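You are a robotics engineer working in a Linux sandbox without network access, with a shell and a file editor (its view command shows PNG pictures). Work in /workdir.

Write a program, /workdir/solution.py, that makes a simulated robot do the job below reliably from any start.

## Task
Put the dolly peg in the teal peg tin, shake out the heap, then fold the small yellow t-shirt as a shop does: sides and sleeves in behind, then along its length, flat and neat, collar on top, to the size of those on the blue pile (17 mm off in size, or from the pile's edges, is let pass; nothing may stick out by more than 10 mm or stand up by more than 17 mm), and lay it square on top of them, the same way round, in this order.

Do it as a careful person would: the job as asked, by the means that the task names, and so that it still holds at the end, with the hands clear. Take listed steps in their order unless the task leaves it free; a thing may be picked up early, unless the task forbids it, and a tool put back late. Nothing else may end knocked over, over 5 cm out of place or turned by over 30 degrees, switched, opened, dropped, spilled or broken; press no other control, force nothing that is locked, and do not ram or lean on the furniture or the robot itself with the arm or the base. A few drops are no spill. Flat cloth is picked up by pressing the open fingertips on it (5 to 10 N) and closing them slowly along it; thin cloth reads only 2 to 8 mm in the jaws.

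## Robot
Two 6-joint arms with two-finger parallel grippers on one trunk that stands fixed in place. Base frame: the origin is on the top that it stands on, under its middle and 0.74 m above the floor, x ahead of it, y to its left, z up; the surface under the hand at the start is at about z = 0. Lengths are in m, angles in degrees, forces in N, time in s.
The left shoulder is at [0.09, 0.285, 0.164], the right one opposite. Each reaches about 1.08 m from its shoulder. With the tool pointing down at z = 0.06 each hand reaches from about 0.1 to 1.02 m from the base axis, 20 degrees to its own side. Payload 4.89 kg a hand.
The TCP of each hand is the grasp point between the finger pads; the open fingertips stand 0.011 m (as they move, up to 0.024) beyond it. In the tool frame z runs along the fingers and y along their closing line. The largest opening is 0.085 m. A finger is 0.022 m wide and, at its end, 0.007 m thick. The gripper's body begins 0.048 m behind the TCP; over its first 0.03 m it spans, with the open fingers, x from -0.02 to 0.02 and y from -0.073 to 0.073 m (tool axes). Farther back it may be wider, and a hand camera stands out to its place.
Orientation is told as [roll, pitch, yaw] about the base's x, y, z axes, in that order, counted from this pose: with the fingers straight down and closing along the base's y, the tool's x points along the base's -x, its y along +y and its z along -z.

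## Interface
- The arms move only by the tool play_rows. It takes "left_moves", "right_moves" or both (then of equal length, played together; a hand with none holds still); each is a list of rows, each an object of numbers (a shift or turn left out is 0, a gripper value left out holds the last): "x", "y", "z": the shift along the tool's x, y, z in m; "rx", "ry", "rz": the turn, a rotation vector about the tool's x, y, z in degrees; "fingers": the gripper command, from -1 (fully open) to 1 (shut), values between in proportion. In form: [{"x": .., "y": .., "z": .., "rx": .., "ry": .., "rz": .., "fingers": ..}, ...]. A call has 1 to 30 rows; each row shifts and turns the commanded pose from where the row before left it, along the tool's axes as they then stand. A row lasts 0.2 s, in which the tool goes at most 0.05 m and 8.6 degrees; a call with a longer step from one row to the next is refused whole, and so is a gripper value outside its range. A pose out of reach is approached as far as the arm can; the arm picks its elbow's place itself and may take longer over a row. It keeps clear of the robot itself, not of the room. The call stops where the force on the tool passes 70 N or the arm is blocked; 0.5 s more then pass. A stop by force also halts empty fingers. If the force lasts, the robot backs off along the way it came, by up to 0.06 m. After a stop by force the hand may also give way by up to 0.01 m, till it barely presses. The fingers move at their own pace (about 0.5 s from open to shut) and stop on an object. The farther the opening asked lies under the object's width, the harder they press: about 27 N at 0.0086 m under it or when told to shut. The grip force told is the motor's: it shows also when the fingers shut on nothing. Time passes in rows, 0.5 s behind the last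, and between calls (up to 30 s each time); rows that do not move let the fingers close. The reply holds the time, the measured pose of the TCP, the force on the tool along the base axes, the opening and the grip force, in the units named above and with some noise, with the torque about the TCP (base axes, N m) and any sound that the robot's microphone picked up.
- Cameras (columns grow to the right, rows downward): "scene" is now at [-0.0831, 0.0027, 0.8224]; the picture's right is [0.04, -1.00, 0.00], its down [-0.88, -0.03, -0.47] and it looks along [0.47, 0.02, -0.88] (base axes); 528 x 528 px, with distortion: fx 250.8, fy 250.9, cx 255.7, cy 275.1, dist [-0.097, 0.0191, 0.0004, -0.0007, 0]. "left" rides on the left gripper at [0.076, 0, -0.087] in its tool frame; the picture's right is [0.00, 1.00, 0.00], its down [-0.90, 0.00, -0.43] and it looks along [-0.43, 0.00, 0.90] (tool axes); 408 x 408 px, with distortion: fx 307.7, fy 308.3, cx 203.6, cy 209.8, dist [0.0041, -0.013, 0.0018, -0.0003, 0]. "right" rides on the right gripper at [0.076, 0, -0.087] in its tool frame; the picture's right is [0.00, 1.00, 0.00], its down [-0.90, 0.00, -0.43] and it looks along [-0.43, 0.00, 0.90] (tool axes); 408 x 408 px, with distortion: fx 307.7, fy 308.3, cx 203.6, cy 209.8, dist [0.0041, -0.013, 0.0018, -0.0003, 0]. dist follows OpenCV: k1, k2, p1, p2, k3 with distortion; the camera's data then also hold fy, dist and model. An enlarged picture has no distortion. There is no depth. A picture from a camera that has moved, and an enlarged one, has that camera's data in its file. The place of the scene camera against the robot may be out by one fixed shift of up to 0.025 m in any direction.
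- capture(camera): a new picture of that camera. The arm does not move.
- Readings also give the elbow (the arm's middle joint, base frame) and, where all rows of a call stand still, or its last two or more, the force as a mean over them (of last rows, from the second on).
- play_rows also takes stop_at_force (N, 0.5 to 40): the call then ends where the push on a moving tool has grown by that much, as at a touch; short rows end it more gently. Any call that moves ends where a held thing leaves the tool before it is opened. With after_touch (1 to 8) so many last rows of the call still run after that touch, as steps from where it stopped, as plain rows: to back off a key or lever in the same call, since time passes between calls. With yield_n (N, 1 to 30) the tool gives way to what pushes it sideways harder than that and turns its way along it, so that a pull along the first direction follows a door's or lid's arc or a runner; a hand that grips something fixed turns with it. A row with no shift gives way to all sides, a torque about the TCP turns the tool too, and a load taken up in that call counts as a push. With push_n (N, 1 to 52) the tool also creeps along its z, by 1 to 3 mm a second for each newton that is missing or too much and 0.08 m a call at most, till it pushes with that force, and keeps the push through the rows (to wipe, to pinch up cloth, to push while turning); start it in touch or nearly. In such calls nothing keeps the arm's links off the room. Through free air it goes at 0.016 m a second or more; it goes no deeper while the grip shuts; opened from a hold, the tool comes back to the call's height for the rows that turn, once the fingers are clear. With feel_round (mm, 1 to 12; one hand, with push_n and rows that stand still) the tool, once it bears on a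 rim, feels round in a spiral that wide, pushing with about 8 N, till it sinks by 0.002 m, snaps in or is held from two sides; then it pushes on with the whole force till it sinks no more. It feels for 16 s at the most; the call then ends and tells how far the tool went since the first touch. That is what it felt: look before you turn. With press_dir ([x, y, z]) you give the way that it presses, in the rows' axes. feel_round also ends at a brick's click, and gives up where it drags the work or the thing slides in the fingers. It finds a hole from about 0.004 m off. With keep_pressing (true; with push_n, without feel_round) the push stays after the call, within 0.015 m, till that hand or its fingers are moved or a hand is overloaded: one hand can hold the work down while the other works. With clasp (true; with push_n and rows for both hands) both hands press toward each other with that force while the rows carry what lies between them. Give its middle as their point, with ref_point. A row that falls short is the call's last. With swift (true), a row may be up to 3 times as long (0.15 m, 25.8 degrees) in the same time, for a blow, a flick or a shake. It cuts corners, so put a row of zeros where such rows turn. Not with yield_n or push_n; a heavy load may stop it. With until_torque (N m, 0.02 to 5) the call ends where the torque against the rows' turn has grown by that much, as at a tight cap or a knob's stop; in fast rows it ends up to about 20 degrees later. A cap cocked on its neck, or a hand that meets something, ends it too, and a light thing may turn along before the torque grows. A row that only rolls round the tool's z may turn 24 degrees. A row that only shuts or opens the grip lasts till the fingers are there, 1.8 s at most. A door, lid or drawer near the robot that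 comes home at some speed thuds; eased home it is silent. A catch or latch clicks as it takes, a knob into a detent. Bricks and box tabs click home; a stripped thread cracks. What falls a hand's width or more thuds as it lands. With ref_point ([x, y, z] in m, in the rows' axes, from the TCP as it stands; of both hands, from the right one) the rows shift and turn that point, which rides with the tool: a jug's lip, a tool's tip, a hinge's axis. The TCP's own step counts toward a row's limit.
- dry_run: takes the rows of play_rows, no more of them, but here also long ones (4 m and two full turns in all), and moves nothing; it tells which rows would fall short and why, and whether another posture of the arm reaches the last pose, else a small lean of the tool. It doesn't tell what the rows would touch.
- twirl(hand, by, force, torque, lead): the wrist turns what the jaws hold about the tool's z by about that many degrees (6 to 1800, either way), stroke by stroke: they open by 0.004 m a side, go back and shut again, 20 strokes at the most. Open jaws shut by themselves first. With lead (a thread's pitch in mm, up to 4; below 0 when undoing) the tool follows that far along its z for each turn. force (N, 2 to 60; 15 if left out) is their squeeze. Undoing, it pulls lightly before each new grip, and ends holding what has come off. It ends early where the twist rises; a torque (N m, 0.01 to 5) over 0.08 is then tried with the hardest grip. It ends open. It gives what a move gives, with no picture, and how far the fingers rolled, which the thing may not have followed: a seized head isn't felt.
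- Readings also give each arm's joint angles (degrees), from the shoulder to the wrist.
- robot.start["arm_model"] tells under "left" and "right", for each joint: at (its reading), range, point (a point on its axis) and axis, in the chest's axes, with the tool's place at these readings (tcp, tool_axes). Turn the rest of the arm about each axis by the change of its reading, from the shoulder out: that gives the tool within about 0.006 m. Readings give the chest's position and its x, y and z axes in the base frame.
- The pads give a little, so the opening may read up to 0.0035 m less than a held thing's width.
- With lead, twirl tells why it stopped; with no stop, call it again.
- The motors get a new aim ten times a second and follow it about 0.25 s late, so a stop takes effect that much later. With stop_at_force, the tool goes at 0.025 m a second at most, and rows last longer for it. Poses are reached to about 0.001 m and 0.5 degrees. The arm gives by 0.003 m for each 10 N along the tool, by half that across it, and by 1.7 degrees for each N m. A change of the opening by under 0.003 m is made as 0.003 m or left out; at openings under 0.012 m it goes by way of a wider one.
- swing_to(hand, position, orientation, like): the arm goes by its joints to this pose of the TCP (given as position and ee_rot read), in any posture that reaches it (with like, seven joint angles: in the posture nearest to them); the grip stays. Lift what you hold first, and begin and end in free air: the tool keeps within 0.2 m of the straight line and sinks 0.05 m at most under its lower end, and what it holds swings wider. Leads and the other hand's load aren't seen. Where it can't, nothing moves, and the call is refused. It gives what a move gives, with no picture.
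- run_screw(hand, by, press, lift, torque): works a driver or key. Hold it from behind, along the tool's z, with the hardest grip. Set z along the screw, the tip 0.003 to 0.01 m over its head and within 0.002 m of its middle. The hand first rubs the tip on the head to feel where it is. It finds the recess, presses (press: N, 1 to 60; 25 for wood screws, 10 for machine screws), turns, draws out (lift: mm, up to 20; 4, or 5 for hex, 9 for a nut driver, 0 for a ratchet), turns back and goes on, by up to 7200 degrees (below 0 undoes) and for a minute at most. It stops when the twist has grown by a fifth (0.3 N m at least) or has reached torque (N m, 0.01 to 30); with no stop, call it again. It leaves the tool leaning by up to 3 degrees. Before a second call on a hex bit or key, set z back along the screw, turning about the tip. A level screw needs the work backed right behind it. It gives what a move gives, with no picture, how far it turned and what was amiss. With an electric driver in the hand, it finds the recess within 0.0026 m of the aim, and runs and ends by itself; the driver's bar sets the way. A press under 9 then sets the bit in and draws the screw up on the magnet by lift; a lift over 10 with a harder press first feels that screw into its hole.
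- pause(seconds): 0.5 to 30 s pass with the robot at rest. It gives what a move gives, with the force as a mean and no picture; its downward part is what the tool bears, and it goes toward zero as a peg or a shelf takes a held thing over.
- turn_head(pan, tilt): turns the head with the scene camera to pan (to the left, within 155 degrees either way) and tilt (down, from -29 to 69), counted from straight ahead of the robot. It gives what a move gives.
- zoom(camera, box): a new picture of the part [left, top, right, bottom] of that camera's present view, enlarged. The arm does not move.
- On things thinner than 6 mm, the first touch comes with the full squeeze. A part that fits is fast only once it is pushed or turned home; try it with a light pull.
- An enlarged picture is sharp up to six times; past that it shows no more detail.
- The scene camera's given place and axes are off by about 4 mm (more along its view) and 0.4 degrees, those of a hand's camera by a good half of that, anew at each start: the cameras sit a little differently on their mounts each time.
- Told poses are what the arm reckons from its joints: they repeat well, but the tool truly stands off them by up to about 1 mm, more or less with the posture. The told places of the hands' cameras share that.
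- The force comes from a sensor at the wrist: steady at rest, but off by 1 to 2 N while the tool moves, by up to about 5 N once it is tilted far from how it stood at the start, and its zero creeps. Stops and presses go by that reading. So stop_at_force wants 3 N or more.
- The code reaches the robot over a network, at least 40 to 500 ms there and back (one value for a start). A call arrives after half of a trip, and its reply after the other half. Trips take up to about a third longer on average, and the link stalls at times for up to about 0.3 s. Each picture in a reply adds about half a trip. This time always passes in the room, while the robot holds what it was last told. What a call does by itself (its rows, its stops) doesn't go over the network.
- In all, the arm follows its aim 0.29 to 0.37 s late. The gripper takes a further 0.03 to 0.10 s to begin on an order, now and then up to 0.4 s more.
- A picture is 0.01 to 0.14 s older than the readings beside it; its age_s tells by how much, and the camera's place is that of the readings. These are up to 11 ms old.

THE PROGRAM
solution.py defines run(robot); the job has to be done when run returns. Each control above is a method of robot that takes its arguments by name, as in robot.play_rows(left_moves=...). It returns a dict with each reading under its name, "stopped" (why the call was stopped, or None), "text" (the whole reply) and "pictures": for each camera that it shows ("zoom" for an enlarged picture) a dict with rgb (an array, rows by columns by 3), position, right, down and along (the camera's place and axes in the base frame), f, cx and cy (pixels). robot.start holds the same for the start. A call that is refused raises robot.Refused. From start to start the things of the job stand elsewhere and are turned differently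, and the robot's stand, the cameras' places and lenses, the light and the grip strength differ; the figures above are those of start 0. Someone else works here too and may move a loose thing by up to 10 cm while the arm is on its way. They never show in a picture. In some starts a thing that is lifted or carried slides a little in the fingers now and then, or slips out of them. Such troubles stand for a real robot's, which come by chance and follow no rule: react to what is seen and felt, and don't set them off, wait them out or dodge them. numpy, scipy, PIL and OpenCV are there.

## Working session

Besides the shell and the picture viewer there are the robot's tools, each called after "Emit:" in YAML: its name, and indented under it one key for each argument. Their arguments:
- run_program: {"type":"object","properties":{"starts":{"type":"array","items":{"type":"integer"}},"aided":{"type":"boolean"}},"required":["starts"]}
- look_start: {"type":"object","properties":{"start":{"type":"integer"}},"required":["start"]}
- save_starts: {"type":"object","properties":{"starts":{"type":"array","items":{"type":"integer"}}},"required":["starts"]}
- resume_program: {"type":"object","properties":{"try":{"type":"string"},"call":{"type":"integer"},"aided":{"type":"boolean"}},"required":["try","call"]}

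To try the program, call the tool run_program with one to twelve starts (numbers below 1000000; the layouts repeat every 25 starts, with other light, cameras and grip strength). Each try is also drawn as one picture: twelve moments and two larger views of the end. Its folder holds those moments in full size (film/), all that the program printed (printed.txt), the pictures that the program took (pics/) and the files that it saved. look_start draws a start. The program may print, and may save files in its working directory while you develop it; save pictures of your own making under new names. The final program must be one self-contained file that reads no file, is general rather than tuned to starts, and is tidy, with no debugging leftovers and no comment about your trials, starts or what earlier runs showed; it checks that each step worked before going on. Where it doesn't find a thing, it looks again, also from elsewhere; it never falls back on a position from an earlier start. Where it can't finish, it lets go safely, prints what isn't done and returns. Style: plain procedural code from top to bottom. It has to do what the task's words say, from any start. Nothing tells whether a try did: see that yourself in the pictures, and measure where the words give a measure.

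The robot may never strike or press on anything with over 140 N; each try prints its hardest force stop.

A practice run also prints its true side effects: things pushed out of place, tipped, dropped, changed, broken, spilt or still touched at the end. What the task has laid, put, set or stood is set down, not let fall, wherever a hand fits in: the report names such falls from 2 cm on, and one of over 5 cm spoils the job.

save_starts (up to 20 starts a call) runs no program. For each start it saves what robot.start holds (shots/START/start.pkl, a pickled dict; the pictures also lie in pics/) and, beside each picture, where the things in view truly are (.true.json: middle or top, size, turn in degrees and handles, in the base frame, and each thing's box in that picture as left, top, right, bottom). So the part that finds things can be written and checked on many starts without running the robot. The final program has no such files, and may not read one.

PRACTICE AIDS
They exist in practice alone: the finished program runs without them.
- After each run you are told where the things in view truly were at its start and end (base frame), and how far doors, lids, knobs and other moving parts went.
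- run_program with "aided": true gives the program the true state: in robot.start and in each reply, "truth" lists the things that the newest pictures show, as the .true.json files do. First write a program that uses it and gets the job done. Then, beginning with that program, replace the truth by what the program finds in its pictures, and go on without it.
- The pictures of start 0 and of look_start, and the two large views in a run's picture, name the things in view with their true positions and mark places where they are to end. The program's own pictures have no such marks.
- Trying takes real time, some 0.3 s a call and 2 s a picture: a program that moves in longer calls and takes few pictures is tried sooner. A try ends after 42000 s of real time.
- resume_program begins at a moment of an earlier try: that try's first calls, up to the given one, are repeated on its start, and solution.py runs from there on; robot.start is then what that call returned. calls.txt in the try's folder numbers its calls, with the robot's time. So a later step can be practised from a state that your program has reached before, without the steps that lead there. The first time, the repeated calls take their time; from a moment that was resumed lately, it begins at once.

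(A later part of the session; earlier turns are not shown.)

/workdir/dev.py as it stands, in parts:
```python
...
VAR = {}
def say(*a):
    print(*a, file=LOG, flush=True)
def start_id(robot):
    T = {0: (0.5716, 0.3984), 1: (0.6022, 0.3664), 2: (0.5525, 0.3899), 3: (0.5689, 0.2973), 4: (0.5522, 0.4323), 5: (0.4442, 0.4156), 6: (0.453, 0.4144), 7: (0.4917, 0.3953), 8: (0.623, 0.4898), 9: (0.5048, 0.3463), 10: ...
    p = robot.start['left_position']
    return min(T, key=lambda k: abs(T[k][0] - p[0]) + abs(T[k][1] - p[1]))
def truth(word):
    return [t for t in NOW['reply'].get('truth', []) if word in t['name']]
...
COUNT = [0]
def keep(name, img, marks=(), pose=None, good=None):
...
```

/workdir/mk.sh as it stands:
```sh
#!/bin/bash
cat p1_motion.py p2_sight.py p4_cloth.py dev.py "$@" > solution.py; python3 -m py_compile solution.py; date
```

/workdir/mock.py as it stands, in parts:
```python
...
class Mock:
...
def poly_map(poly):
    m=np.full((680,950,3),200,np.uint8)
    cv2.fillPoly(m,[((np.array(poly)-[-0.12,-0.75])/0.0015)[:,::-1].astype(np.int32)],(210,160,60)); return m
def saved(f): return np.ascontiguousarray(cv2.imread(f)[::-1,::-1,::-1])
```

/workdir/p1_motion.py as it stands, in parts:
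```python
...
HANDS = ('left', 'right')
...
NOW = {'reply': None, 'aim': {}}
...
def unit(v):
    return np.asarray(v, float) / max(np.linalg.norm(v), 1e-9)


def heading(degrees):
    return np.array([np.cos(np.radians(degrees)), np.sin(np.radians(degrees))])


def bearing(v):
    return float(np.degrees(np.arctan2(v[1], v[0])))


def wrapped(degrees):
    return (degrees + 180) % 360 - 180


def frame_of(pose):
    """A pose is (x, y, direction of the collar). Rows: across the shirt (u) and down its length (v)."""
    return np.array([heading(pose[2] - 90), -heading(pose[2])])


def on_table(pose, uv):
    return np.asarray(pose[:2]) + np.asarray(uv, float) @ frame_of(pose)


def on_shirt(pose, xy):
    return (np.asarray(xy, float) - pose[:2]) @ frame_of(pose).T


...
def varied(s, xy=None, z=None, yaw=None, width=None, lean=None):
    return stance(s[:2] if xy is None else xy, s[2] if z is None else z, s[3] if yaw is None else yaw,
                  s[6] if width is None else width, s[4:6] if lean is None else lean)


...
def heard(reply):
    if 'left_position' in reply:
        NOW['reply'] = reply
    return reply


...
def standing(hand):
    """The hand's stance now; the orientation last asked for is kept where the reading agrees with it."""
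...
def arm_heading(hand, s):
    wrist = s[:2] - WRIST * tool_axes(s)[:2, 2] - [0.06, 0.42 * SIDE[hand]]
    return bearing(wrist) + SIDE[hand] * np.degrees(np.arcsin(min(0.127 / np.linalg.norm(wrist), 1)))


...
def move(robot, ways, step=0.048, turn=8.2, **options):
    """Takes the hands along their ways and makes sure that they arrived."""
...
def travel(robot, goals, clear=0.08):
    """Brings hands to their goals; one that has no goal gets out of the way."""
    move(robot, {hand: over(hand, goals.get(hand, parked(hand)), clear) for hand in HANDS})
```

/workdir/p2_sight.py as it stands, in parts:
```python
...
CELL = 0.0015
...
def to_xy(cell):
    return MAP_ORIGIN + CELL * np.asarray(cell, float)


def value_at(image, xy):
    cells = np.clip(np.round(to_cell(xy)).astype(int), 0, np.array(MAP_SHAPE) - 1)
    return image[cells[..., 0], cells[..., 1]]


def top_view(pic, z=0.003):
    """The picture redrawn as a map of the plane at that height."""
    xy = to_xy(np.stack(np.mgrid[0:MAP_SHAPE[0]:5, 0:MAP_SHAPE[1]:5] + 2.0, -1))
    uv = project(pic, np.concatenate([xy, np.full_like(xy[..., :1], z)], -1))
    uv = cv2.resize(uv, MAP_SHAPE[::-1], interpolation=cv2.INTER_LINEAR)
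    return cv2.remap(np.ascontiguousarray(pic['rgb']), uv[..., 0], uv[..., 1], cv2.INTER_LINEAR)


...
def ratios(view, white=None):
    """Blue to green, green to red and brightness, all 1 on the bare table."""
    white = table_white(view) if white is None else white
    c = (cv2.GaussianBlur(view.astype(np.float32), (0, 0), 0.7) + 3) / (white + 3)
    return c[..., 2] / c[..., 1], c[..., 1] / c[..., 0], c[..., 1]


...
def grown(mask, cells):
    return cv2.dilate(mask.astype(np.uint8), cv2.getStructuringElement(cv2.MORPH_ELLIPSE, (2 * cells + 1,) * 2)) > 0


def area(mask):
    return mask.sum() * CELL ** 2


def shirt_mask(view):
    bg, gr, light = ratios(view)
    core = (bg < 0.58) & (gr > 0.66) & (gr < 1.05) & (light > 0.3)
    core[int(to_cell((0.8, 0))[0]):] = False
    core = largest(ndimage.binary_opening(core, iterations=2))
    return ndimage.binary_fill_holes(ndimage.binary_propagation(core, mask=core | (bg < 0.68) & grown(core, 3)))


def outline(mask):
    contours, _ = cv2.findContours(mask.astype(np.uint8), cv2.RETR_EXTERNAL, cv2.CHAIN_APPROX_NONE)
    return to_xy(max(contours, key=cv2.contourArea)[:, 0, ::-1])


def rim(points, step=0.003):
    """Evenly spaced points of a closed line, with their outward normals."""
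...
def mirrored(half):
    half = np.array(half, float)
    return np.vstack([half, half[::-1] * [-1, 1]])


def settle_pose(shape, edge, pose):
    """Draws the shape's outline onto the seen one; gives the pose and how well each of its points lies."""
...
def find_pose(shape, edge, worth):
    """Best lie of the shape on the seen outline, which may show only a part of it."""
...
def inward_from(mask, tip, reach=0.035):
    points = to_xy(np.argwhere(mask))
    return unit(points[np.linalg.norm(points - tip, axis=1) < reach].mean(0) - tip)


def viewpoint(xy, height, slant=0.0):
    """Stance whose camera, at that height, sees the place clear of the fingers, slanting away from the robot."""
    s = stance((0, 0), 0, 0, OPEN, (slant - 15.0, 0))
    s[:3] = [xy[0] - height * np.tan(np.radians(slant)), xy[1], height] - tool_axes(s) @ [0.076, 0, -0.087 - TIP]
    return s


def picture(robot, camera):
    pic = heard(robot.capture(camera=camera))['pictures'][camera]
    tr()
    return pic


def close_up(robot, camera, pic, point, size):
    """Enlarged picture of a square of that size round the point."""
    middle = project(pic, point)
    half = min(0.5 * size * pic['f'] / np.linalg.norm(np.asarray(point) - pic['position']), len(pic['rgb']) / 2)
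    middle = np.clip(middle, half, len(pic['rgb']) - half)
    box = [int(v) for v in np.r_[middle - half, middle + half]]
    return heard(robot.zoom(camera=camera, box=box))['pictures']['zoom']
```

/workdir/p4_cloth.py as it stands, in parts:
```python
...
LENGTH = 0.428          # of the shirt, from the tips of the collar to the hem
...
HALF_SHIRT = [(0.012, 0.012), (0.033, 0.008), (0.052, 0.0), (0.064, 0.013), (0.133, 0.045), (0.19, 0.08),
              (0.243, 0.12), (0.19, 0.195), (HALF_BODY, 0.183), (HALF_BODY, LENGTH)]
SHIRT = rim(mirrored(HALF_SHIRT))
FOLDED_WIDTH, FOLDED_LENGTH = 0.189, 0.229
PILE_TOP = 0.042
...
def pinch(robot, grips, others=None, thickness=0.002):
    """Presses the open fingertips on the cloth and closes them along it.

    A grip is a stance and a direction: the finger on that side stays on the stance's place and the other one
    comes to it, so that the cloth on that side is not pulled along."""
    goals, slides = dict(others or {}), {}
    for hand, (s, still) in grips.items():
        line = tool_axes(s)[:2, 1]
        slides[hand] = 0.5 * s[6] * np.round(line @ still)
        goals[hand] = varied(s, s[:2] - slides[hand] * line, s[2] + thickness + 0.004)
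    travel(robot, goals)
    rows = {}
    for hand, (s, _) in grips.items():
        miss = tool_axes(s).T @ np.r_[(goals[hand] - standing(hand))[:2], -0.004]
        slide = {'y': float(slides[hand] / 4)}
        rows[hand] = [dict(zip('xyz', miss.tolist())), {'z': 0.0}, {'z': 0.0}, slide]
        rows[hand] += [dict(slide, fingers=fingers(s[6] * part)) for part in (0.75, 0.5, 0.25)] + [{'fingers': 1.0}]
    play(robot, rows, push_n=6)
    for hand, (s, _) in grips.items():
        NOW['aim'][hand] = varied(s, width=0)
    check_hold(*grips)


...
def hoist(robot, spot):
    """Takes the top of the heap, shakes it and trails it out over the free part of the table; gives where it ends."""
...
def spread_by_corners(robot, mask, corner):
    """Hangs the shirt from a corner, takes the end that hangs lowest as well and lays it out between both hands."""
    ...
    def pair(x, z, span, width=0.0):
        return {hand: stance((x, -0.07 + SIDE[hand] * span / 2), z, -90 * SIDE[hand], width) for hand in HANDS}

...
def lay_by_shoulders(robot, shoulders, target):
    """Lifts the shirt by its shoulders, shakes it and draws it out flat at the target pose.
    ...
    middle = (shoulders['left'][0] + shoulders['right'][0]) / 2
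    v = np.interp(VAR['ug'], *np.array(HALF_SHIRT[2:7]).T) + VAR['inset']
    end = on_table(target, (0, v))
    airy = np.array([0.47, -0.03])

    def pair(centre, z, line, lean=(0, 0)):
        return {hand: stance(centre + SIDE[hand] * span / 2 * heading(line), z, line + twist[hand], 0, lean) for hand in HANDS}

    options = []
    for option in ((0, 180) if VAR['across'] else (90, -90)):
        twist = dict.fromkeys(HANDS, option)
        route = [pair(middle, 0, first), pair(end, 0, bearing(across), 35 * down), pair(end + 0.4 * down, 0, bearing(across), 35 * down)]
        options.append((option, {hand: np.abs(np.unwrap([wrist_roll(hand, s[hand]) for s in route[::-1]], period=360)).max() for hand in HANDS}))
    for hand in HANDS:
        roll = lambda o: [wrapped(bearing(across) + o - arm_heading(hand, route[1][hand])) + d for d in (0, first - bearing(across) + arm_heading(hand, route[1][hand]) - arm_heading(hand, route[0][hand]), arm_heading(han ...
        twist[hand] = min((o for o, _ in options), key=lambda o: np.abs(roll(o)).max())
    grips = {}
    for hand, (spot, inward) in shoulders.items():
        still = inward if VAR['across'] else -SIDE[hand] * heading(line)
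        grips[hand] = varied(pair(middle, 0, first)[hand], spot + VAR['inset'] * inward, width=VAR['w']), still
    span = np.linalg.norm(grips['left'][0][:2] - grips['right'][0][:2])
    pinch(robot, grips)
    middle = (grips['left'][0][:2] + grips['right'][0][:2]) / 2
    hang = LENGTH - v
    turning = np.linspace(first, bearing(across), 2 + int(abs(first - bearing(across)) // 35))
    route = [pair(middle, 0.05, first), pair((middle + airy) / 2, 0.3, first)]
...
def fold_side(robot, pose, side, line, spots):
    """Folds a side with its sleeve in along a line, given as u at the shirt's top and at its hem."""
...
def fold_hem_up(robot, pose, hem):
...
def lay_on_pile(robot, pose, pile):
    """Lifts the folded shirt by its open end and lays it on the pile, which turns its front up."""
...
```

Emit:
run_program:
  starts: [0,1,2,3,5,10]

```text
start 0: the program ran to its end; ended at 91 s after 35 calls; force stops 0; side effects: none; picture: runs/013_start0/film.png
truly, at the start (base frame, m): dolly peg middle [0.024, -0.074, 0.008], turned 3.0 degrees; tin top [0.031, -0.22, 0.004], turned -91.0 degrees; small yellow t-shirt middle [0.165, 0.209, 0.033], its own corners (two of the hem, then the upper outer ends) [[0.097, 0.209, 0.001], [0.156, 0.211, 0.001], [0.199, 0.11, 0.001], [0.11, 0.287, 0.001]], the middle of its top edge [0.254, 0.203, 0.008], 19% lying open; ironing basket middle [0.435, 0.408, 0.023], turned -1.0 degrees; folded blue t-shirt middle [0.211, -0.188, 0.031], turned -87.0 degrees; folded blue t-shirt middle [0.222, -0.183, 0.01], turned -90.0 degrees
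truly, at the end (base frame, m): dolly peg middle [0.024, -0.074, 0.008], turned 3.0 degrees; tin top [0.031, -0.22, 0.004], turned -91.0 degrees; small yellow t-shirt middle [0.165, 0.209, 0.033], its own corners (two of the hem, then the upper outer ends) [[0.097, 0.209, 0.001], [0.156, 0.211, 0.001], [0.199, 0.11, 0.001], [0.11, 0.287, 0.001]], the middle of its top edge [0.254, 0.203, 0.008], 19% lying open; folded blue t-shirt middle [0.211, -0.188, 0.031], turned -87.0 degrees; folded blue t-shirt middle [0.222, -0.183, 0.01], turned -90.0 degrees; teal peg tin middle [0.031, -0.22, 0.02], turned -91.0 degrees
FAILED diag a pose was out of reach
FAILED swap a pose was out of reach

start 1: the program ran to its end; ended at 132 s after 41 calls; force stops 0; side effects: none; picture: runs/013_start1/film.png
truly, at the start (base frame, m): dolly peg middle [0.028, -0.093, 0.008], turned 12.0 degrees; tin top [0.023, -0.232, 0.004], turned -80.0 degrees; small yellow t-shirt middle [0.165, 0.209, 0.033], its own corners (two of the hem, then the upper outer ends) [[0.097, 0.209, 0.001], [0.156, 0.211, 0.001], [0.199, 0.11, 0.001], [0.11, 0.287, 0.001]], the middle of its top edge [0.254, 0.203, 0.008], 19% lying open; ironing basket middle [0.509, 0.389, 0.023], turned -11.0 degrees
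truly, at the end (base frame, m): dolly peg middle [0.028, -0.093, 0.008], turned 12.0 degrees; tin top [0.023, -0.232, 0.004], turned -80.0 degrees; small yellow t-shirt middle [0.165, 0.209, 0.033], its own corners (two of the hem, then the upper outer ends) [[0.097, 0.209, 0.001], [0.156, 0.211, 0.001], [0.199, 0.11, 0.001], [0.11, 0.287, 0.001]], the middle of its top edge [0.254, 0.203, 0.008], 20% lying open; folded blue t-shirt middle [0.224, -0.223, 0.031], turned -83.0 degrees; folded blue t-shirt middle [0.236, -0.214, 0.01], turned -86.0 degrees; teal peg tin middle [0.023, -0.232, 0.02], turned -80.0 degrees

start 2: the program ran to its end; ended at 120 s after 41 calls; force stops 0; side effects: none; picture: runs/013_start2/film.png
truly, at the start (base frame, m): dolly peg middle [0.031, -0.093, 0.008], turned -26.0 degrees; tin top [0.007, -0.216, 0.004], turned -88.0 degrees; small yellow t-shirt middle [0.155, 0.191, 0.033], its own corners (two of the hem, then the upper outer ends) [[0.223, 0.191, 0.001], [0.164, 0.189, 0.001], [0.121, 0.29, 0.001], [0.21, 0.113, 0.001]], the middle of its top edge [0.066, 0.197, 0.008], 19% lying open; ironing basket middle [0.484, 0.385, 0.023], turned -13.0 degrees; folded blue t-shirt middle [0.216, -0.197, 0.031], turned -93.0 degrees; folded blue t-shirt middle [0.226, -0.196, 0.01], turned -95.0 degrees
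truly, at the end (base frame, m): dolly peg middle [0.031, -0.093, 0.008], turned -26.0 degrees; tin top [0.007, -0.216, 0.004], turned -88.0 degrees; small yellow t-shirt middle [0.155, 0.191, 0.033], its own corners (two of the hem, then the upper outer ends) [[0.223, 0.191, 0.001], [0.164, 0.189, 0.001], [0.121, 0.29, 0.001], [0.21, 0.113, 0.001]], the middle of its top edge [0.066, 0.197, 0.008], 19% lying open; folded blue t-shirt middle [0.216, -0.197, 0.031], turned -93.0 degrees; folded blue t-shirt middle [0.226, -0.196, 0.01], turned -95.0 degrees; teal peg tin middle [0.007, -0.216, 0.02], turned -88.0 degrees

start 3: the program ran to its end; ended at 124 s after 41 calls; force stops 0; side effects: none; picture: runs/013_start3/film.png
truly, at the start (base frame, m): dolly peg middle [0.027, -0.102, 0.008], turned 1.0 degrees; tin top [0.022, -0.228, 0.004], turned -83.0 degrees; small yellow t-shirt middle [0.155, 0.191, 0.033], its own corners (two of the hem, then the upper outer ends) [[0.223, 0.191, 0.001], [0.164, 0.189, 0.001], [0.121, 0.29, 0.001], [0.21, 0.113, 0.001]], the middle of its top edge [0.066, 0.197, 0.008], 19% lying open; ironing basket middle [0.466, 0.421, 0.023], turned 1.0 degrees
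truly, at the end (base frame, m): dolly peg middle [0.027, -0.102, 0.008], turned 1.0 degrees; tin top [0.022, -0.228, 0.004], turned -83.0 degrees; small yellow t-shirt middle [0.155, 0.191, 0.033], its own corners (two of the hem, then the upper outer ends) [[0.223, 0.191, 0.001], [0.164, 0.189, 0.001], [0.121, 0.29, 0.001], [0.21, 0.113, 0.001]], the middle of its top edge [0.066, 0.197, 0.008], 19% lying open; folded blue t-shirt middle [0.222, -0.214, 0.031], turned -92.0 degrees; folded blue t-shirt middle [0.232, -0.212, 0.01], turned -94.0 degrees; teal peg tin middle [0.022, -0.228, 0.02], turned -83.0 degrees

start 5: the program ran to its end; ended at 126 s after 41 calls; force stops 0; side effects: none; picture: runs/013_start5/film.png
truly, at the start (base frame, m): dolly peg middle [0.01, -0.095, 0.008], turned -20.0 degrees; tin top [0.003, -0.218, 0.004], turned -98.0 degrees; small yellow t-shirt middle [0.165, 0.209, 0.033], its own corners (two of the hem, then the upper outer ends) [[0.097, 0.209, 0.001], [0.156, 0.211, 0.001], [0.199, 0.11, 0.001], [0.11, 0.287, 0.001]], the middle of its top edge [0.254, 0.203, 0.008], 19% lying open; ironing basket middle [0.537, 0.415, 0.023], turned 10.0 degrees; folded blue t-shirt middle [0.225, -0.229, 0.031], turned -88.0 degrees; folded blue t-shirt middle [0.235, -0.225, 0.01], turned -91.0 degrees
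truly, at the end (base frame, m): dolly peg middle [0.01, -0.095, 0.008], turned -20.0 degrees; tin top [0.003, -0.218, 0.004], turned -98.0 degrees; small yellow t-shirt middle [0.165, 0.209, 0.033], its own corners (two of the hem, then the upper outer ends) [[0.097, 0.209, 0.001], [0.156, 0.211, 0.001], [0.199, 0.11, 0.001], [0.11, 0.287, 0.001]], the middle of its top edge [0.254, 0.203, 0.008], 20% lying open; folded blue t-shirt middle [0.225, -0.229, 0.031], turned -88.0 degrees; folded blue t-shirt middle [0.235, -0.225, 0.01], turned -91.0 degrees; teal peg tin middle [0.003, -0.218, 0.02], turned -98.0 degrees

start 10: the program ran to its end; ended at 117 s after 41 calls; force stops 0; side effects: none; picture: runs/013_start10/film.png
truly, at the start (base frame, m): dolly peg middle [0.035, -0.089, 0.008], turned -26.0 degrees; tin top [0.027, -0.243, 0.004], turned -89.0 degrees; small yellow t-shirt middle [0.155, 0.191, 0.033], its own corners (two of the hem, then the upper outer ends) [[0.223, 0.191, 0.001], [0.164, 0.189, 0.001], [0.121, 0.29, 0.001], [0.21, 0.113, 0.001]], the middle of its top edge [0.066, 0.197, 0.008], 19% lying open; ironing basket middle [0.488, 0.42, 0.023], turned 2.0 degrees; folded blue t-shirt middle [0.219, -0.235, 0.031], turned -88.0 degrees; folded blue t-shirt middle [0.229, -0.231, 0.01], turned -91.0 degrees
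truly, at the end (base frame, m): dolly peg middle [0.035, -0.089, 0.008], turned -26.0 degrees; tin top [0.027, -0.243, 0.004], turned -89.0 degrees; small yellow t-shirt middle [0.156, 0.191, 0.032], its own corners (two of the hem, then the upper outer ends) [[0.223, 0.191, 0.001], [0.164, 0.189, 0.001], [0.121, 0.29, 0.001], [0.21, 0.113, 0.001]], the middle of its top edge [0.066, 0.197, 0.008], 20% lying open; folded blue t-shirt middle [0.219, -0.235, 0.031], turned -88.0 degrees; folded blue t-shirt middle [0.229, -0.231, 0.01], turned -91.0 degrees; teal peg tin middle [0.027, -0.243, 0.02], turned -89.0 degrees
```

```bash
cd /workdir
grep -B2 -A0 FAILED runs/013_start0/log.txt | cut -c1-520; echo; cut -c1-220 runs/013_start3/log.txt | grep -v TRUTH; grep -h dry: runs/013_*/log.txt | cut -c1-200 | sort | uniq -c
```

```text
  t=13.5 l [0.5648, -0.0047, 0.449] [0, 0, -75] w=0.0000 F=[-0.2, 0.8, 0.2] r [0.3734, -0.055, 0.4498] [0, 0, 105] w=0.0000 F=[0.4, -0.4, 0.2] 
  t=17.8 l [0.5257, 0.2007, 0.0479] [0, -35, -75] w=0.0000 F=[-0.1, -0.9, -0.2] r [0.3345, 0.1422, 0.0475] [0, 35, 105] w=0.0000 F=[-0.3, -0.2, -1.3]  right hand out of reach, approached as far as the arm can: row 18 (row 18: the arm would meet the other arm; short by 0.006 m and 0.0 degrees)
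FAILED diag a pose was out of reach
  t=19.7 l [0.5208, 0.1937, 0.1147] [-2, -34, -72] w=0.0846 F=[-0.2, 0.3, -0.6] r [0.3415, 0.0977, 0.112] [-5, 32, 96] w=0.0850 F=[-0.5, 0.3, -1.3]  left hand out of reach, approached as far as the arm can: row 3 (row 3: the arm would meet the other arm; short by 0.02 m and 3.0 degrees)
FAILED swap a pose was out of reach

  t=3.0 l [0.3454, -0.0004, 0.5468] [0, -3, 0] w=0.0853 F=[0.3, 0.0, -0.5] r [0.4194, -0.4807, 0.2723] [0, 0, 0] w=0.0853 F=[-0.4, 0.1, 0.3] 
== diag
  t=7.0 l [0.6605, -0.1132, 0.0289] [0, 0, 45] w=0.0299 F=[0.3, 0.2, 0.2] r [0.5193, -0.2545, 0.0294] [0, 0, 45] w=0.0304 F=[-0.3, 0.1, 0.1] 
  t=9.4 l [0.6509, -0.1046, 0.0249] [0, 0, 45] w=0.0000 F=[2.2, -3.0, 4.8] r [0.5088, -0.2464, 0.0239] [0, 0, 45] w=0.0000 F=[2.4, -2.4, 4.6] 
  t=12.8 l [0.5654, -0.003, 0.4485] [0, 0, 15] w=0.0000 F=[0.4, -0.2, 0.0] r [0.3727, -0.0543, 0.4498] [0, 0, 15] w=0.0000 F=[-0.1, 0.8, 0.1] 
  t=19.0 l [0.5169, 0.2317, 0.0747] [0, 0, 15] w=0.0299 F=[0.0, 0.1, -0.2] r [0.3242, 0.1788, 0.0747] [0, 0, 15] w=0.0299 F=[0.2, -0.2, 0.1] 
  t=23.2 l [0.3459, -0.0009, 0.5475] [0, -3, 0] w=0.0853 F=[0.4, 0.2, -0.3] r [0.4202, -0.4799, 0.2723] [0, 0, 0] w=0.0848 F=[-0.7, 0.3, 0.0] 
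== swap
  t=29.7 l [0.3376, 0.1364, 0.0293] [0, 0, 15] w=0.0304 F=[0.4, -0.4, -0.3] r [0.5305, 0.1879, 0.0277] [0, 0, -165] w=0.0299 F=[-1.3, -0.4, -0.5] 
  t=32.1 l [0.3396, 0.1221, 0.0242] [0, 0, 15] w=0.0000 F=[-1.8, 3.0, 6.2] r [0.5332, 0.1741, 0.0239] [0, 0, -165] w=0.0000 F=[-1.6, 2.2, 4.7] 
  t=39.0 l [0.5527, 0.0166, 0.4504] [0, 0, -150] w=0.0000 F=[0.5, -0.4, -0.4] r [0.3861, -0.0801, 0.4487] [0, 0, 30] w=0.0000 F=[-0.2, -0.2, 0.0] 
  t=40.2 l [0.5651, -0.0061, 0.4497] [0, 0, -165] w=0.0000 F=[0.2, 0.0, -0.4] r [0.3734, -0.0574, 0.449] [0, 0, 15] w=0.0000 F=[-0.1, 0.2, 0.7] 
  t=46.8 l [0.5184, 0.232, 0.0753] [0, 0, -165] w=0.0299 F=[0.2, -0.6, 0.0] r [0.3249, 0.1796, 0.0739] [0, 0, 15] w=0.0299 F=[0.0, -0.4, 0.1] 
  t=52.2 l [0.3451, -0.0003, 0.5463] [0, -3, 0] w=0.0853 F=[0.4, -0.5, -0.4] r [0.4195, -0.4812, 0.2742] [0, 0, 0] w=0.0853 F=[-0.6, -0.4, 0.6] 
== near
  t=56.4 l [0.2356, 0.0317, 0.0289] [0, 0, -75] w=0.0304 F=[-0.2, -0.3, 0.0] r [0.3758, -0.204, 0.0285] [0, 0, 105] w=0.0299 F=[0.3, 0.4, 0.2] 
  t=59.0 l [0.249, 0.0347, 0.0242] [0, 0, -75] w=0.0000 F=[-3.2, -1.8, 7.0] r [0.3907, -0.2022, 0.024] [0, 0, 105] w=0.0000 F=[-3.0, -0.3, 6.4] 
  t=62.4 l [0.4818, 0.0973, 0.0304] [-30, 0, -75] w=0.0000 F=[0.0, -0.5, 0.5] r [0.4766, -0.1783, 0.0303] [30, 0, 105] w=0.0000 F=[-1.0, -2.1, 0.3] 
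  t=64.6 l [0.5131, 0.1055, 0.0751] [0, 0, -75] w=0.0299 F=[0.2, -0.1, -0.2] r [0.5096, -0.1696, 0.0745] [0, 0, 105] w=0.0299 F=[0.0, 0.1, -0.3] 
  t=68.4 l [0.3449, -0.0004, 0.5479] [0, -3, 0] w=0.0853 F=[0.3, -0.2, -0.4] r [0.4202, -0.4803, 0.2737] [0, 0, 0] w=0.0853 F=[0.2, -0.1, 0.5] 
== far
  t=72.6 l [0.6703, 0.148, 0.0293] [0, 0, -75] w=0.0299 F=[0.2, 0.2, -0.2] r [0.6655, -0.1277, 0.0293] [0, 0, 105] w=0.0299 F=[0.2, -0.5, -0.3] 
  t=75.0 l [0.656, 0.1437, 0.0246] [0, 0, -75] w=0.0000 F=[3.8, 0.6, 4.8] r [0.653, -0.1311, 0.0239] [0, 0, 105] w=0.0000 F=[2.5, 1.8, 5.1] 
  t=78.4 l [0.4225, 0.082, 0.0303] [30, 0, -75] w=0.0000 F=[0.6, -0.9, 0.4] r [0.5632, -0.1558, 0.0301] [-30, 0, 105] w=0.0000 F=[-0.6, 2.4, 0.1] 
  t=80.6 l [0.3916, 0.0722, 0.0751] [0, 0, -75] w=0.0299 F=[0.0, -0.1, 0.0] r [0.5325, -0.1634, 0.0751] [0, 0, 105] w=0.0299 F=[0.3, 0.1, 0.2] 
  t=84.4 l [0.3451, 0.0007, 0.5463] [0, -3, 0] w=0.0848 F=[0.2, -0.3, -0.8] r [0.4197, -0.4805, 0.2729] [0, 0, 0] w=0.0848 F=[0.2, 0.5, 0.3] 
== hem
   dry: every row is in reach
  t=90.3 l [0.5986, -0.1655, 0.0334] [0, -12, -165] w=0.0299 F=[0.1, -0.2, 0.3] r [0.4543, -0.2045, 0.0341] [0, -12, 15] w=0.0296 F=[-0.3, 0.9, 1.2] 
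  t=92.7 l [0.5931, -0.1526, 0.0264] [0, -12, -165] w=0.0000 F=[-0.2, -3.8, 5.7] r [0.4505, -0.1888, 0.0267] [0, -12, 15] w=0.0000 F=[0.1, 0.8, 0.1] 
  t=96.3 l [0.5061, 0.1745, 0.0377] [30, -11, -168] w=0.0000 F=[-0.7, 0.7, 0.8] r [0.3638, 0.1342, 0.0391] [-30, -12, 18] w=0.0000 F=[0.1, 2.0, 0.8] 
  t=98.5 l [0.4987, 0.2041, 0.0826] [0, -12, -165] w=0.0299 F=[0.2, 0.1, 0.0] r [0.3539, 0.1664, 0.0827] [0, -12, 15] w=0.0299 F=[-0.2, 0.9, 0.2] 
  t=103.9 l [0.3449, -0.0005, 0.5462] [0, -3, 0] w=0.0853 F=[0.2, -0.2, -0.7] r [0.4186, -0.48, 0.2721] [0, 0, 0] w=0.0853 F=[0.1, 0.1, 0.6] 
== pile
   dry: every row is in reach
  t=109.9 l [0.5034, 0.2017, 0.0374] [6, -12, -166] w=0.0447 F=[-0.3, -0.2, 0.6] r [0.3542, 0.1606, 0.0375] [-6, -12, 15] w=0.0452 F=[0.2, 1.2, 0.7] 
  t=112.2 l [0.5076, 0.1777, 0.0273] [6, -12, -166] w=0.0000 F=[0.3, 0.6, 0.2] r [0.3591, 0.1392, 0.0322] [-6, -12, 15] w=0.0000 F=[0.2, 1.5, 0.6] 
  t=116.9 l [0.3244, -0.1661, 0.2642] [-30, -13, -79] w=0.0000 F=[0.0, 0.1, 0.8] r [0.346, -0.3158, 0.2655] [30, 0, 98] w=0.0000 F=[-1.0, -2.7, 1.0] 
  t=119.4 l [0.122, -0.1888, 0.2245] [-49, -28, -69] w=0.0000 F=[-0.7, 0.8, 1.7] r [0.142, -0.3354, 0.2245] [48, 24, 109] w=0.0000 F=[-0.8, -2.4, 1.2] 
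  t=121.8 l [0.2743, -0.1737, 0.0746] [-41, -11, -78] w=0.0000 F=[-0.6, 0.2, 1.3] r [0.2962, -0.3221, 0.0756] [40, 0, 98] w=0.0000 F=[-0.6, -2.6, 0.8] 
  t=123.8 l [0.3431, -0.1644, 0.1396] [-40, -11, -78] w=0.0299 F=[-0.9, 0.1, 0.3] r [0.3642, -0.314, 0.1396] [40, 0, 98] w=0.0299 F=[-0.8, -3.5, 0.4] 
     12    dry: every row is in reach
```

```bash
cd /workdir && python3 - <<'E'
s=open('p4_cloth.py').read()
s=s.replace("""np.r_[(goals[hand] - standing(hand))[:2], -0.004]""","""np.r_[(goals[hand] - standing(hand))[:2], -0.005]""")
s=s.replace("""{'z': 0.0}, {'z': 0.0}, slide]""","""{'z': 0.0}, {'z': 0.0}, {'z': 0.0}, slide]""")
a=s.index("    options = []\n"); b=s.index("    grips = {}\n    for hand, (spot, inward)")
s=s[:a]+'''    twist = dict.fromkeys(HANDS, 0)
    route = [pair(middle, 0, first), pair(end, 0, bearing(across), 35 * down), pair(end + 0.4 * down, 0, bearing(across), 35 * down)]
    for hand in HANDS:
        rolls = np.array([s[hand][3] - arm_heading(hand, s[hand]) for s in route])
        twist[hand] = min(np.arange(-540, 541, 180) + (0 if VAR['across'] else 90), key=lambda t: np.abs(rolls + t).max())
'''+s[b:]
open('p4_cloth.py','w').write(s)
E
cat > p3_shirt.py <<'E'


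def free_room(view, mask):
    """Distance from each place to the nearest thing or edge of the table."""
    bg, gr, light = ratios(view)
    bare = (np.abs(bg - 1) < 0.15) & (np.abs(gr - 1) < 0.1) & (light > 0.45)
    return CELL * ndimage.distance_transform_edt(ndimage.binary_closing(bare | grown(mask, 6), iterations=2))


def work_place(room):
    """Pose with most room for the open shirt, among those in which both hands get at all its folds."""
    poses = [np.array([x, y, angle]) for x in np.arange(0.3, 0.47, 0.01) for y in np.arange(0.12, 0.27, 0.01) for angle in range(106, 127, 4)]
    return max(poses, key=lambda pose: min(value_at(room, on_table(pose, SHIRT[0][::5])).min(), 0.03) + 0.0002 * pose[2] - 0.01 * pose[1])


def shirt_pose(mask):
    u, v = np.abs(SHIRT[0]).T
    worth = np.where(v < 0.21, np.where((u < 0.075) & (v < 0.1), 2.0, 1.0), 0.45)
    pose, good = find_pose(SHIRT, rim(outline(mask)), worth)
    return pose, good, good @ worth / worth.sum()


def edges_of(pose, mask, levels):
    """Least and greatest u of the cloth at each level v."""
    u, v = on_shirt(pose, outline(mask)).T
    return np.array([(u[near].min(), u[near].max()) if near.any() else (np.nan, np.nan) for near in (np.abs(v - level) < 0.006 for level in levels)])
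E
cat > e.py <<'E'


def face_up(pose):
    own = np.array(truth('yellow')[0]['own_corners'])[:, :2]
    return (own[2] - own[3]) @ frame_of(pose)[0] > 0

def zoomed(robot, pic, xy, size, name):
    z = close_up(robot, 'left', pic, np.r_[xy, 0.0], size)
    COUNT[0] += 1
    cv2.imwrite('z%02d_%s.png' % (COUNT[0], name), z['rgb'][..., ::-1])
    return z

def let_go(robot):
    move(robot, {h: [varied(standing(h), z=min(standing(h)[2], 0.15)), varied(standing(h), z=min(standing(h)[2], 0.15), width=0.06)] for h in HANDS})

def report(pose, mask, name):
    e = edges_of(pose, mask, np.arange(0.04, 0.42, 0.04))
    uv = on_shirt(pose, outline(mask))
    say('PROFILE', name, np.round(pose, 3), 'lo', np.round(e[:, 0] * 1000), 'hi', np.round(e[:, 1] * 1000), 'v', np.round(uv[:, 1].min() * 1000), np.round(uv[:, 1].max() * 1000))

def job(robot, k):
    c = np.array(truth('yellow')[0]['centre'][:2])
    travel(robot, {'right': viewpoint((0.22, -0.21), 0.45)}, 0.14)
    keep('pile', top_view(picture(robot, 'right'), PILE_TOP))
    t = max(truth('blue'), key=lambda t: t['centre'][2])
    pile = np.r_[np.array(t['centre'][:2]) + FOLDED_LENGTH / 2 * heading(t['yaw'] + 90), t['yaw'] + 90]
    say('pile', pile)
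    away = [hoist(robot, c)]
    target, lays, spreads = None, 0, 0
    while True:
        pic, view, mask = survey(robot)
        if target is None:
            target = work_place(free_room(view, mask)); say('target', target)
        pose, good, score = shirt_pose(mask)
        say('FIT', np.round(pose, 3), 'score %.2f good %.2f area %.4f' % (score, good.mean(), area(mask)), 'up', face_up(pose))
        keep('fit', view, pose=pose, good=good)
        if area(mask) > 0.065:
            zoomed(robot, pic, on_table(pose, (0, 0.04)), 0.2, 'neck')
        if area(mask) > 0.132 and good.mean() > 0.65 and not face_up(pose) and abs(wrapped(pose[2] - target[2])) < 15:
            break
        edge, normals = rim(outline(mask))
        spots = {}
        for s in (1, -1):
            want = on_table(pose, (s * VAR['ug'], np.interp(VAR['ug'], *np.array(HALF_SHIRT[2:7]).T)))
            gaps = np.linalg.norm(edge - want, axis=1) + 0.02 * (1 + normals @ frame_of(pose)[1])
            if gaps.min() < 0.06:
                spots[s] = edge[np.argmin(gaps)], unit(frame_of(pose)[1] + inward_from(mask, edge[np.argmin(gaps)]))
        try:
            if area(mask) > 0.065 and score > 0.3 and len(spots) == 2 and np.linalg.norm(spots[1][0] - spots[-1][0]) > 0.2:
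                if lays >= 3:
                    return
                lays += 1
                middle = (spots[1][0] + spots[-1][0]) / 2
                radial = unit(unit(middle - [0.06, 0.42]) + unit(middle - [0.06, -0.42]))
                s = -1 if face_up(pose) else 1
                line = unit(spots[s][0] - spots[-s][0])
                if radial[0] * line[1] - radial[1] * line[0] < -0.25:
                    s = -s
                say('== shoulders', s)
                lay_by_shoulders(robot, {'left': spots[s], 'right': spots[-s]}, target)
            else:
                if spreads >= 3:
                    return
                spreads += 1
                hull = cv2.convexHull(edge.astype(np.float32))[:, 0].astype(float)
                corner = hull[np.argmax(np.min([np.linalg.norm(hull - p, axis=1) for p in away], 0))]
                say('== spread', corner)
                spread_by_corners(robot, mask, corner)
                away = [standing(h)[:2] for h in HANDS]
        except Trouble as e:
            say('TROUBLE', e)
            away = [standing(h)[:2] for h in HANDS]
            let_go(robot)
    U = FOLDED_WIDTH / 2
    line = (-U, -U)
    report(pose, mask, 'flat')
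    for side in (-1, 1):
        uv = on_shirt(pose, to_xy(np.argwhere(mask))) * [side, 1]
        sleeve = uv[(uv[:, 0] > 0.16) & (uv[:, 1] < 0.26)].mean(0)
        corner = uv[np.argmax(uv.sum(1))]
        if VAR['side_across']:
            spots = {'left': sleeve + [0.007, 0], 'right': corner - [0.032, 0.016]}
        else:
            spots = {'left': sleeve + [0.012, -0.02], 'right': corner - [0.014, 0.04]}
        say('== side', side, spots, line)
        fold_side(robot, pose, side, line, {h: p * [side, 1] for h, p in spots.items()})
        pic, view, mask = survey(robot)
        u, v = SHIRT[0].T
        part = (u > -0.08) & ((u < 0.08) | (side < 0))
        pose, _ = settle_pose((SHIRT[0][part], SHIRT[1][part]), rim(outline(mask)), pose)
        keep('side', view, pose=pose)
        zoomed(robot, pic, on_table(pose, (0, 0.21)), 0.52, 'side')
        report(pose, mask, 'side')
        levels = np.arange(0.06, 0.41, 0.02)
        e = edges_of(pose, mask, levels)
        fits = [np.polyval(np.polyfit(levels, e[:, j], 1), (0, LENGTH)) for j in (0, 1)]
        line = np.clip(fits[0] + FOLDED_WIDTH, U - 0.008, U + 0.008)
    mid = (fits[0] + fits[1]) / 2
    pose = np.r_[on_table(pose, (mid[0], 0)), pose[2] + np.degrees((mid[1] - mid[0]) / LENGTH)]
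    uv = on_shirt(pose, outline(mask))
    hem = np.median(uv[(np.abs(uv[:, 0]) < 0.08) & (uv[:, 1] > 0.3), 1])
    say('== hem', pose, hem)
    fold_hem_up(robot, pose, hem)
    pic, view, mask = survey(robot)
    part = (np.abs(u) < 0.08) & (v < 0.1)
    keep('hem', view, pose=pose)
    zoomed(robot, pic, on_table(pose, (0, 0.12)), 0.34, 'hem')
    report(pose, mask, 'hem')
    say('== pile')
    lay_on_pile(robot, pose, pile)
    travel(robot, {'right': viewpoint(on_table(pile, (0, 0.115)), 0.45)}, 0.14)
    pic = picture(robot, 'right')
    keep('end', top_view(pic, 0.055))
    report(pile, shirt_mask(top_view(pic, 0.055)), 'end')
    z = close_up(robot, 'right', pic, np.r_[on_table(pile, (0, 0.115)), 0.05], 0.32)
    cv2.imwrite('z99_end.png', z['rgb'][..., ::-1])

def run(robot):
    heard(robot.start)
    k = start_id(robot); say('id', k, time.time())
    VAR.update(ug=(0.118, 0.14, 0.165)[k % 3], across=(k // 3) % 2, inset=(0.016, 0.03)[(k // 3) % 2], w=0.03, arc=0.7, side_across=k % 2, hem_w=(0.026, 0.036)[(k // 2) % 2], top_v=(0.052, 0.062)[k // 6])
    say(VAR)
    try:
        job(robot, k)
    except (Trouble, robot.Refused) as e:
        say('FAILED', e); print('FAILED', str(e)[:100])
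    except Exception:
        say(traceback.format_exc()); print('CRASH')
    say(time.time())
E
cat > mk.sh <<'E'
#!/bin/bash
cat p1_motion.py p2_sight.py p4_cloth.py p3_shirt.py dev.py "${@:-e.py}" > solution.py; python3 -m py_compile solution.py; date
E
./mk.sh
cat > tmp/t.py <<'E'
import sys,os; sys.path.insert(0,'/workdir'); os.chdir('/workdir')
from mock import *
import solution as S
os.chdir('tmp')
def scene(poly):
    m=poly_map(poly); m[566:]=40
    cv2.fillPoly(m,[((np.array([(0.11,-0.3),(0.34,-0.3),(0.34,-0.1),(0.11,-0.1)])-[-0.12,-0.75])/0.0015)[:,::-1].astype(np.int32)],(90,130,190))
    cv2.fillPoly(m,[((np.array([(0.35,0.28),(0.6,0.28),(0.6,0.5),(0.35,0.5)])-[-0.12,-0.75])/0.0015)[:,::-1].astype(np.int32)],(150,125,90))
    return m
T=S.mirrored(S.HALF_SHIRT); P=np.array([0.39,0.2,114])
def clip(lo,hi,vmax=1): return S.on_table(P,np.c_[np.clip(T[:,0],lo,hi),np.minimum(T[:,1],vmax)])
seq=[scene([(0.5,-0.27),(0.45,0.0),(0.6,0.02)]),scene([(0.5,-0.5),(0.45,-0.03),(0.6,-0.1)]),saved('../runs/010_start2/v03_c.png'),scene(clip(-1,1)),scene(clip(-1,1)),scene(clip(-.095,1)),scene(clip(-.095,.095)),scene(clip(-.095,.095,.23))]
sv=S.survey
def survey(robot,*a):
    robot.n+=1; robot.maps=[seq[min(robot.n,len(seq)-1)]]; return sv(robot,*a)
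S.survey=survey
S.face_up=lambda pose: M.n==3
os.chdir('..')
for k in map(int,sys.argv[1:]):
    S.NOW['aim']={}
    M=Mock(k,seq[:1]); M.n=-1; os.chdir('tmp'); S.run(M); os.chdir('..'); print(k,M.t,M.bad)
E
python3 tmp/t.py 0 5 2 9 | grep -v ARMS; grep -v '^  t=\|TRUTH' log.txt | tail -42 | cut -c1-250
```

```text
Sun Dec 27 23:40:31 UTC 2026
0 168.4 2
!! 79.4 J6 right [0.592 0.105 0.323] (np.float64(0.7524401924279974), np.float64(34.80995856785871))
!! 87.4 J6 left [0.585 0.207 0.031] (np.float64(0.3724441896904961), np.float64(5.386086246695366))
5 173.0 5
2 167.8 3
!! 79.8 J6 right [0.545 0.098 0.323] (np.float64(0.7198641008366414), np.float64(36.55282899210961))
!! 87.8 J6 left [0.533 0.216 0.031] (np.float64(0.3177995577144888), np.float64(7.348629174345041))
9 173.2 7
== hem [  0.3884934    0.19915348 113.97598235] 0.42673905503745957
   dry: every row is in reach
KEEP 67 hem
PROFILE hem [  0.388   0.199 113.976] lo [-94. -96. -95. -95. -95.  nan  nan  nan  nan  nan] hi [93. 95. 95. 95. 95. nan nan nan nan nan] v 1.0 230.0
== pile
   dry: every row is in reach
KEEP 72 end
PROFILE end [ 0.33  -0.203 -3.   ] lo [nan nan nan nan nan nan nan nan nan nan] hi [nan nan nan nan nan nan nan nan nan nan] v -185.0 33.0
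1798414836.377075
id 9 1798414836.3804257
{'ug': 0.118, 'across': 1, 'inset': 0.03, 'w': 0.03, 'arc': 0.7, 'side_across': 1, 'hem_w': 0.026, 'top_v': 0.062}
KEEP 73 pile
pile [ 0.33622108 -0.17201288  4.        ]
target [  0.41   0.23 110.  ]
FIT [  0.524  -0.26  221.449] score 0.24 good 0.19 area 0.0208 up False
KEEP 74 fit
== spread [0.59576809 0.0195    ]
KEEP 75 trail
FIT [ 6.29000e-01 -2.27000e-01  3.16583e+02] score 0.64 good 0.52 area 0.0896 up False
KEEP 76 fit
== shoulders -1
FIT [  0.388   0.199 113.984] score 0.98 good 0.98 area 0.1380 up True
KEEP 79 fit
== shoulders -1
FIT [  0.388   0.199 113.986] score 0.98 good 0.98 area 0.1380 up False
KEEP 82 fit
PROFILE flat [  0.388   0.199 113.986] lo [-128. -195. -241. -218. -153. -153. -153. -153. -153. -153.] hi [129. 197. 242. 217. 152. 152. 153. 153. 153. 153.] v 2.0 427.0
== side -1 {'left': array([0.19654282, 0.13090475]), 'right': array([0.12047436, 0.40851563])} (-0.0945, -0.0945)
KEEP 85 side
PROFILE side [  0.387   0.198 114.188] lo [-92. -94. -93. -93. -94. -94. -94. -94. -94. -95.] hi [131. 197. 244. 219. 154. 153. 154. 154. 154. 154.] v 1.0 428.0
== side 1 {'left': array([0.19740665, 0.1310886 ]), 'right': array([0.12089733, 0.40973932])} [0.09598662 0.09476052]
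KEEP 88 side
PROFILE side [  0.388   0.199 114.244] lo [-94. -95. -95. -95. -95. -95. -95. -95. -96. -96.] hi [94. 95. 96. 95. 95. 94. 94. 94. 94. 94.] v 1.0 428.0
== hem [  0.38856898   0.1992447  113.93005124] 0.42675103049692403
   dry: every row is in reach
KEEP 91 hem
PROFILE hem [  0.389   0.199 113.93 ] lo [-94. -96. -95. -95. -95.  nan  nan  nan  nan  nan] hi [93. 95. 95. 95. 95. nan nan nan nan nan] v 1.0 230.0
== pile
   dry: every row is in reach
KEEP 96 end
PROFILE end [ 0.336 -0.172  4.   ] lo [nan nan nan nan nan nan nan nan nan nan] hi [nan nan nan nan nan nan nan nan nan nan] v -202.0 9.0
1798414837.8905973
```

```bash
cd /workdir && python3 - <<'E'
s=open('e.py').read()
s=s.replace("area(mask) > 0.132 and good.mean() > 0.65 and","(area(mask) > 0.131 and good.mean() > 0.65 or lays >= 3 and area(mask) > 0.118 and good.mean() > 0.5) and")
s=s.replace("sleeve = uv[(uv[:, 0] > 0.16) & (uv[:, 1] < 0.26)].mean(0)","out = uv[(uv[:, 0] > 0.16) & (uv[:, 1] < 0.26)]\n        sleeve = out.mean(0) if len(out) > 400 else np.array([0.125, 0.11])")
open('e.py','w').write(s)
E
./mk.sh; python3 tmp/t.py 0 | grep -v ARMS
```

```text
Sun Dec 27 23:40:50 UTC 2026
0 168.4 2
```

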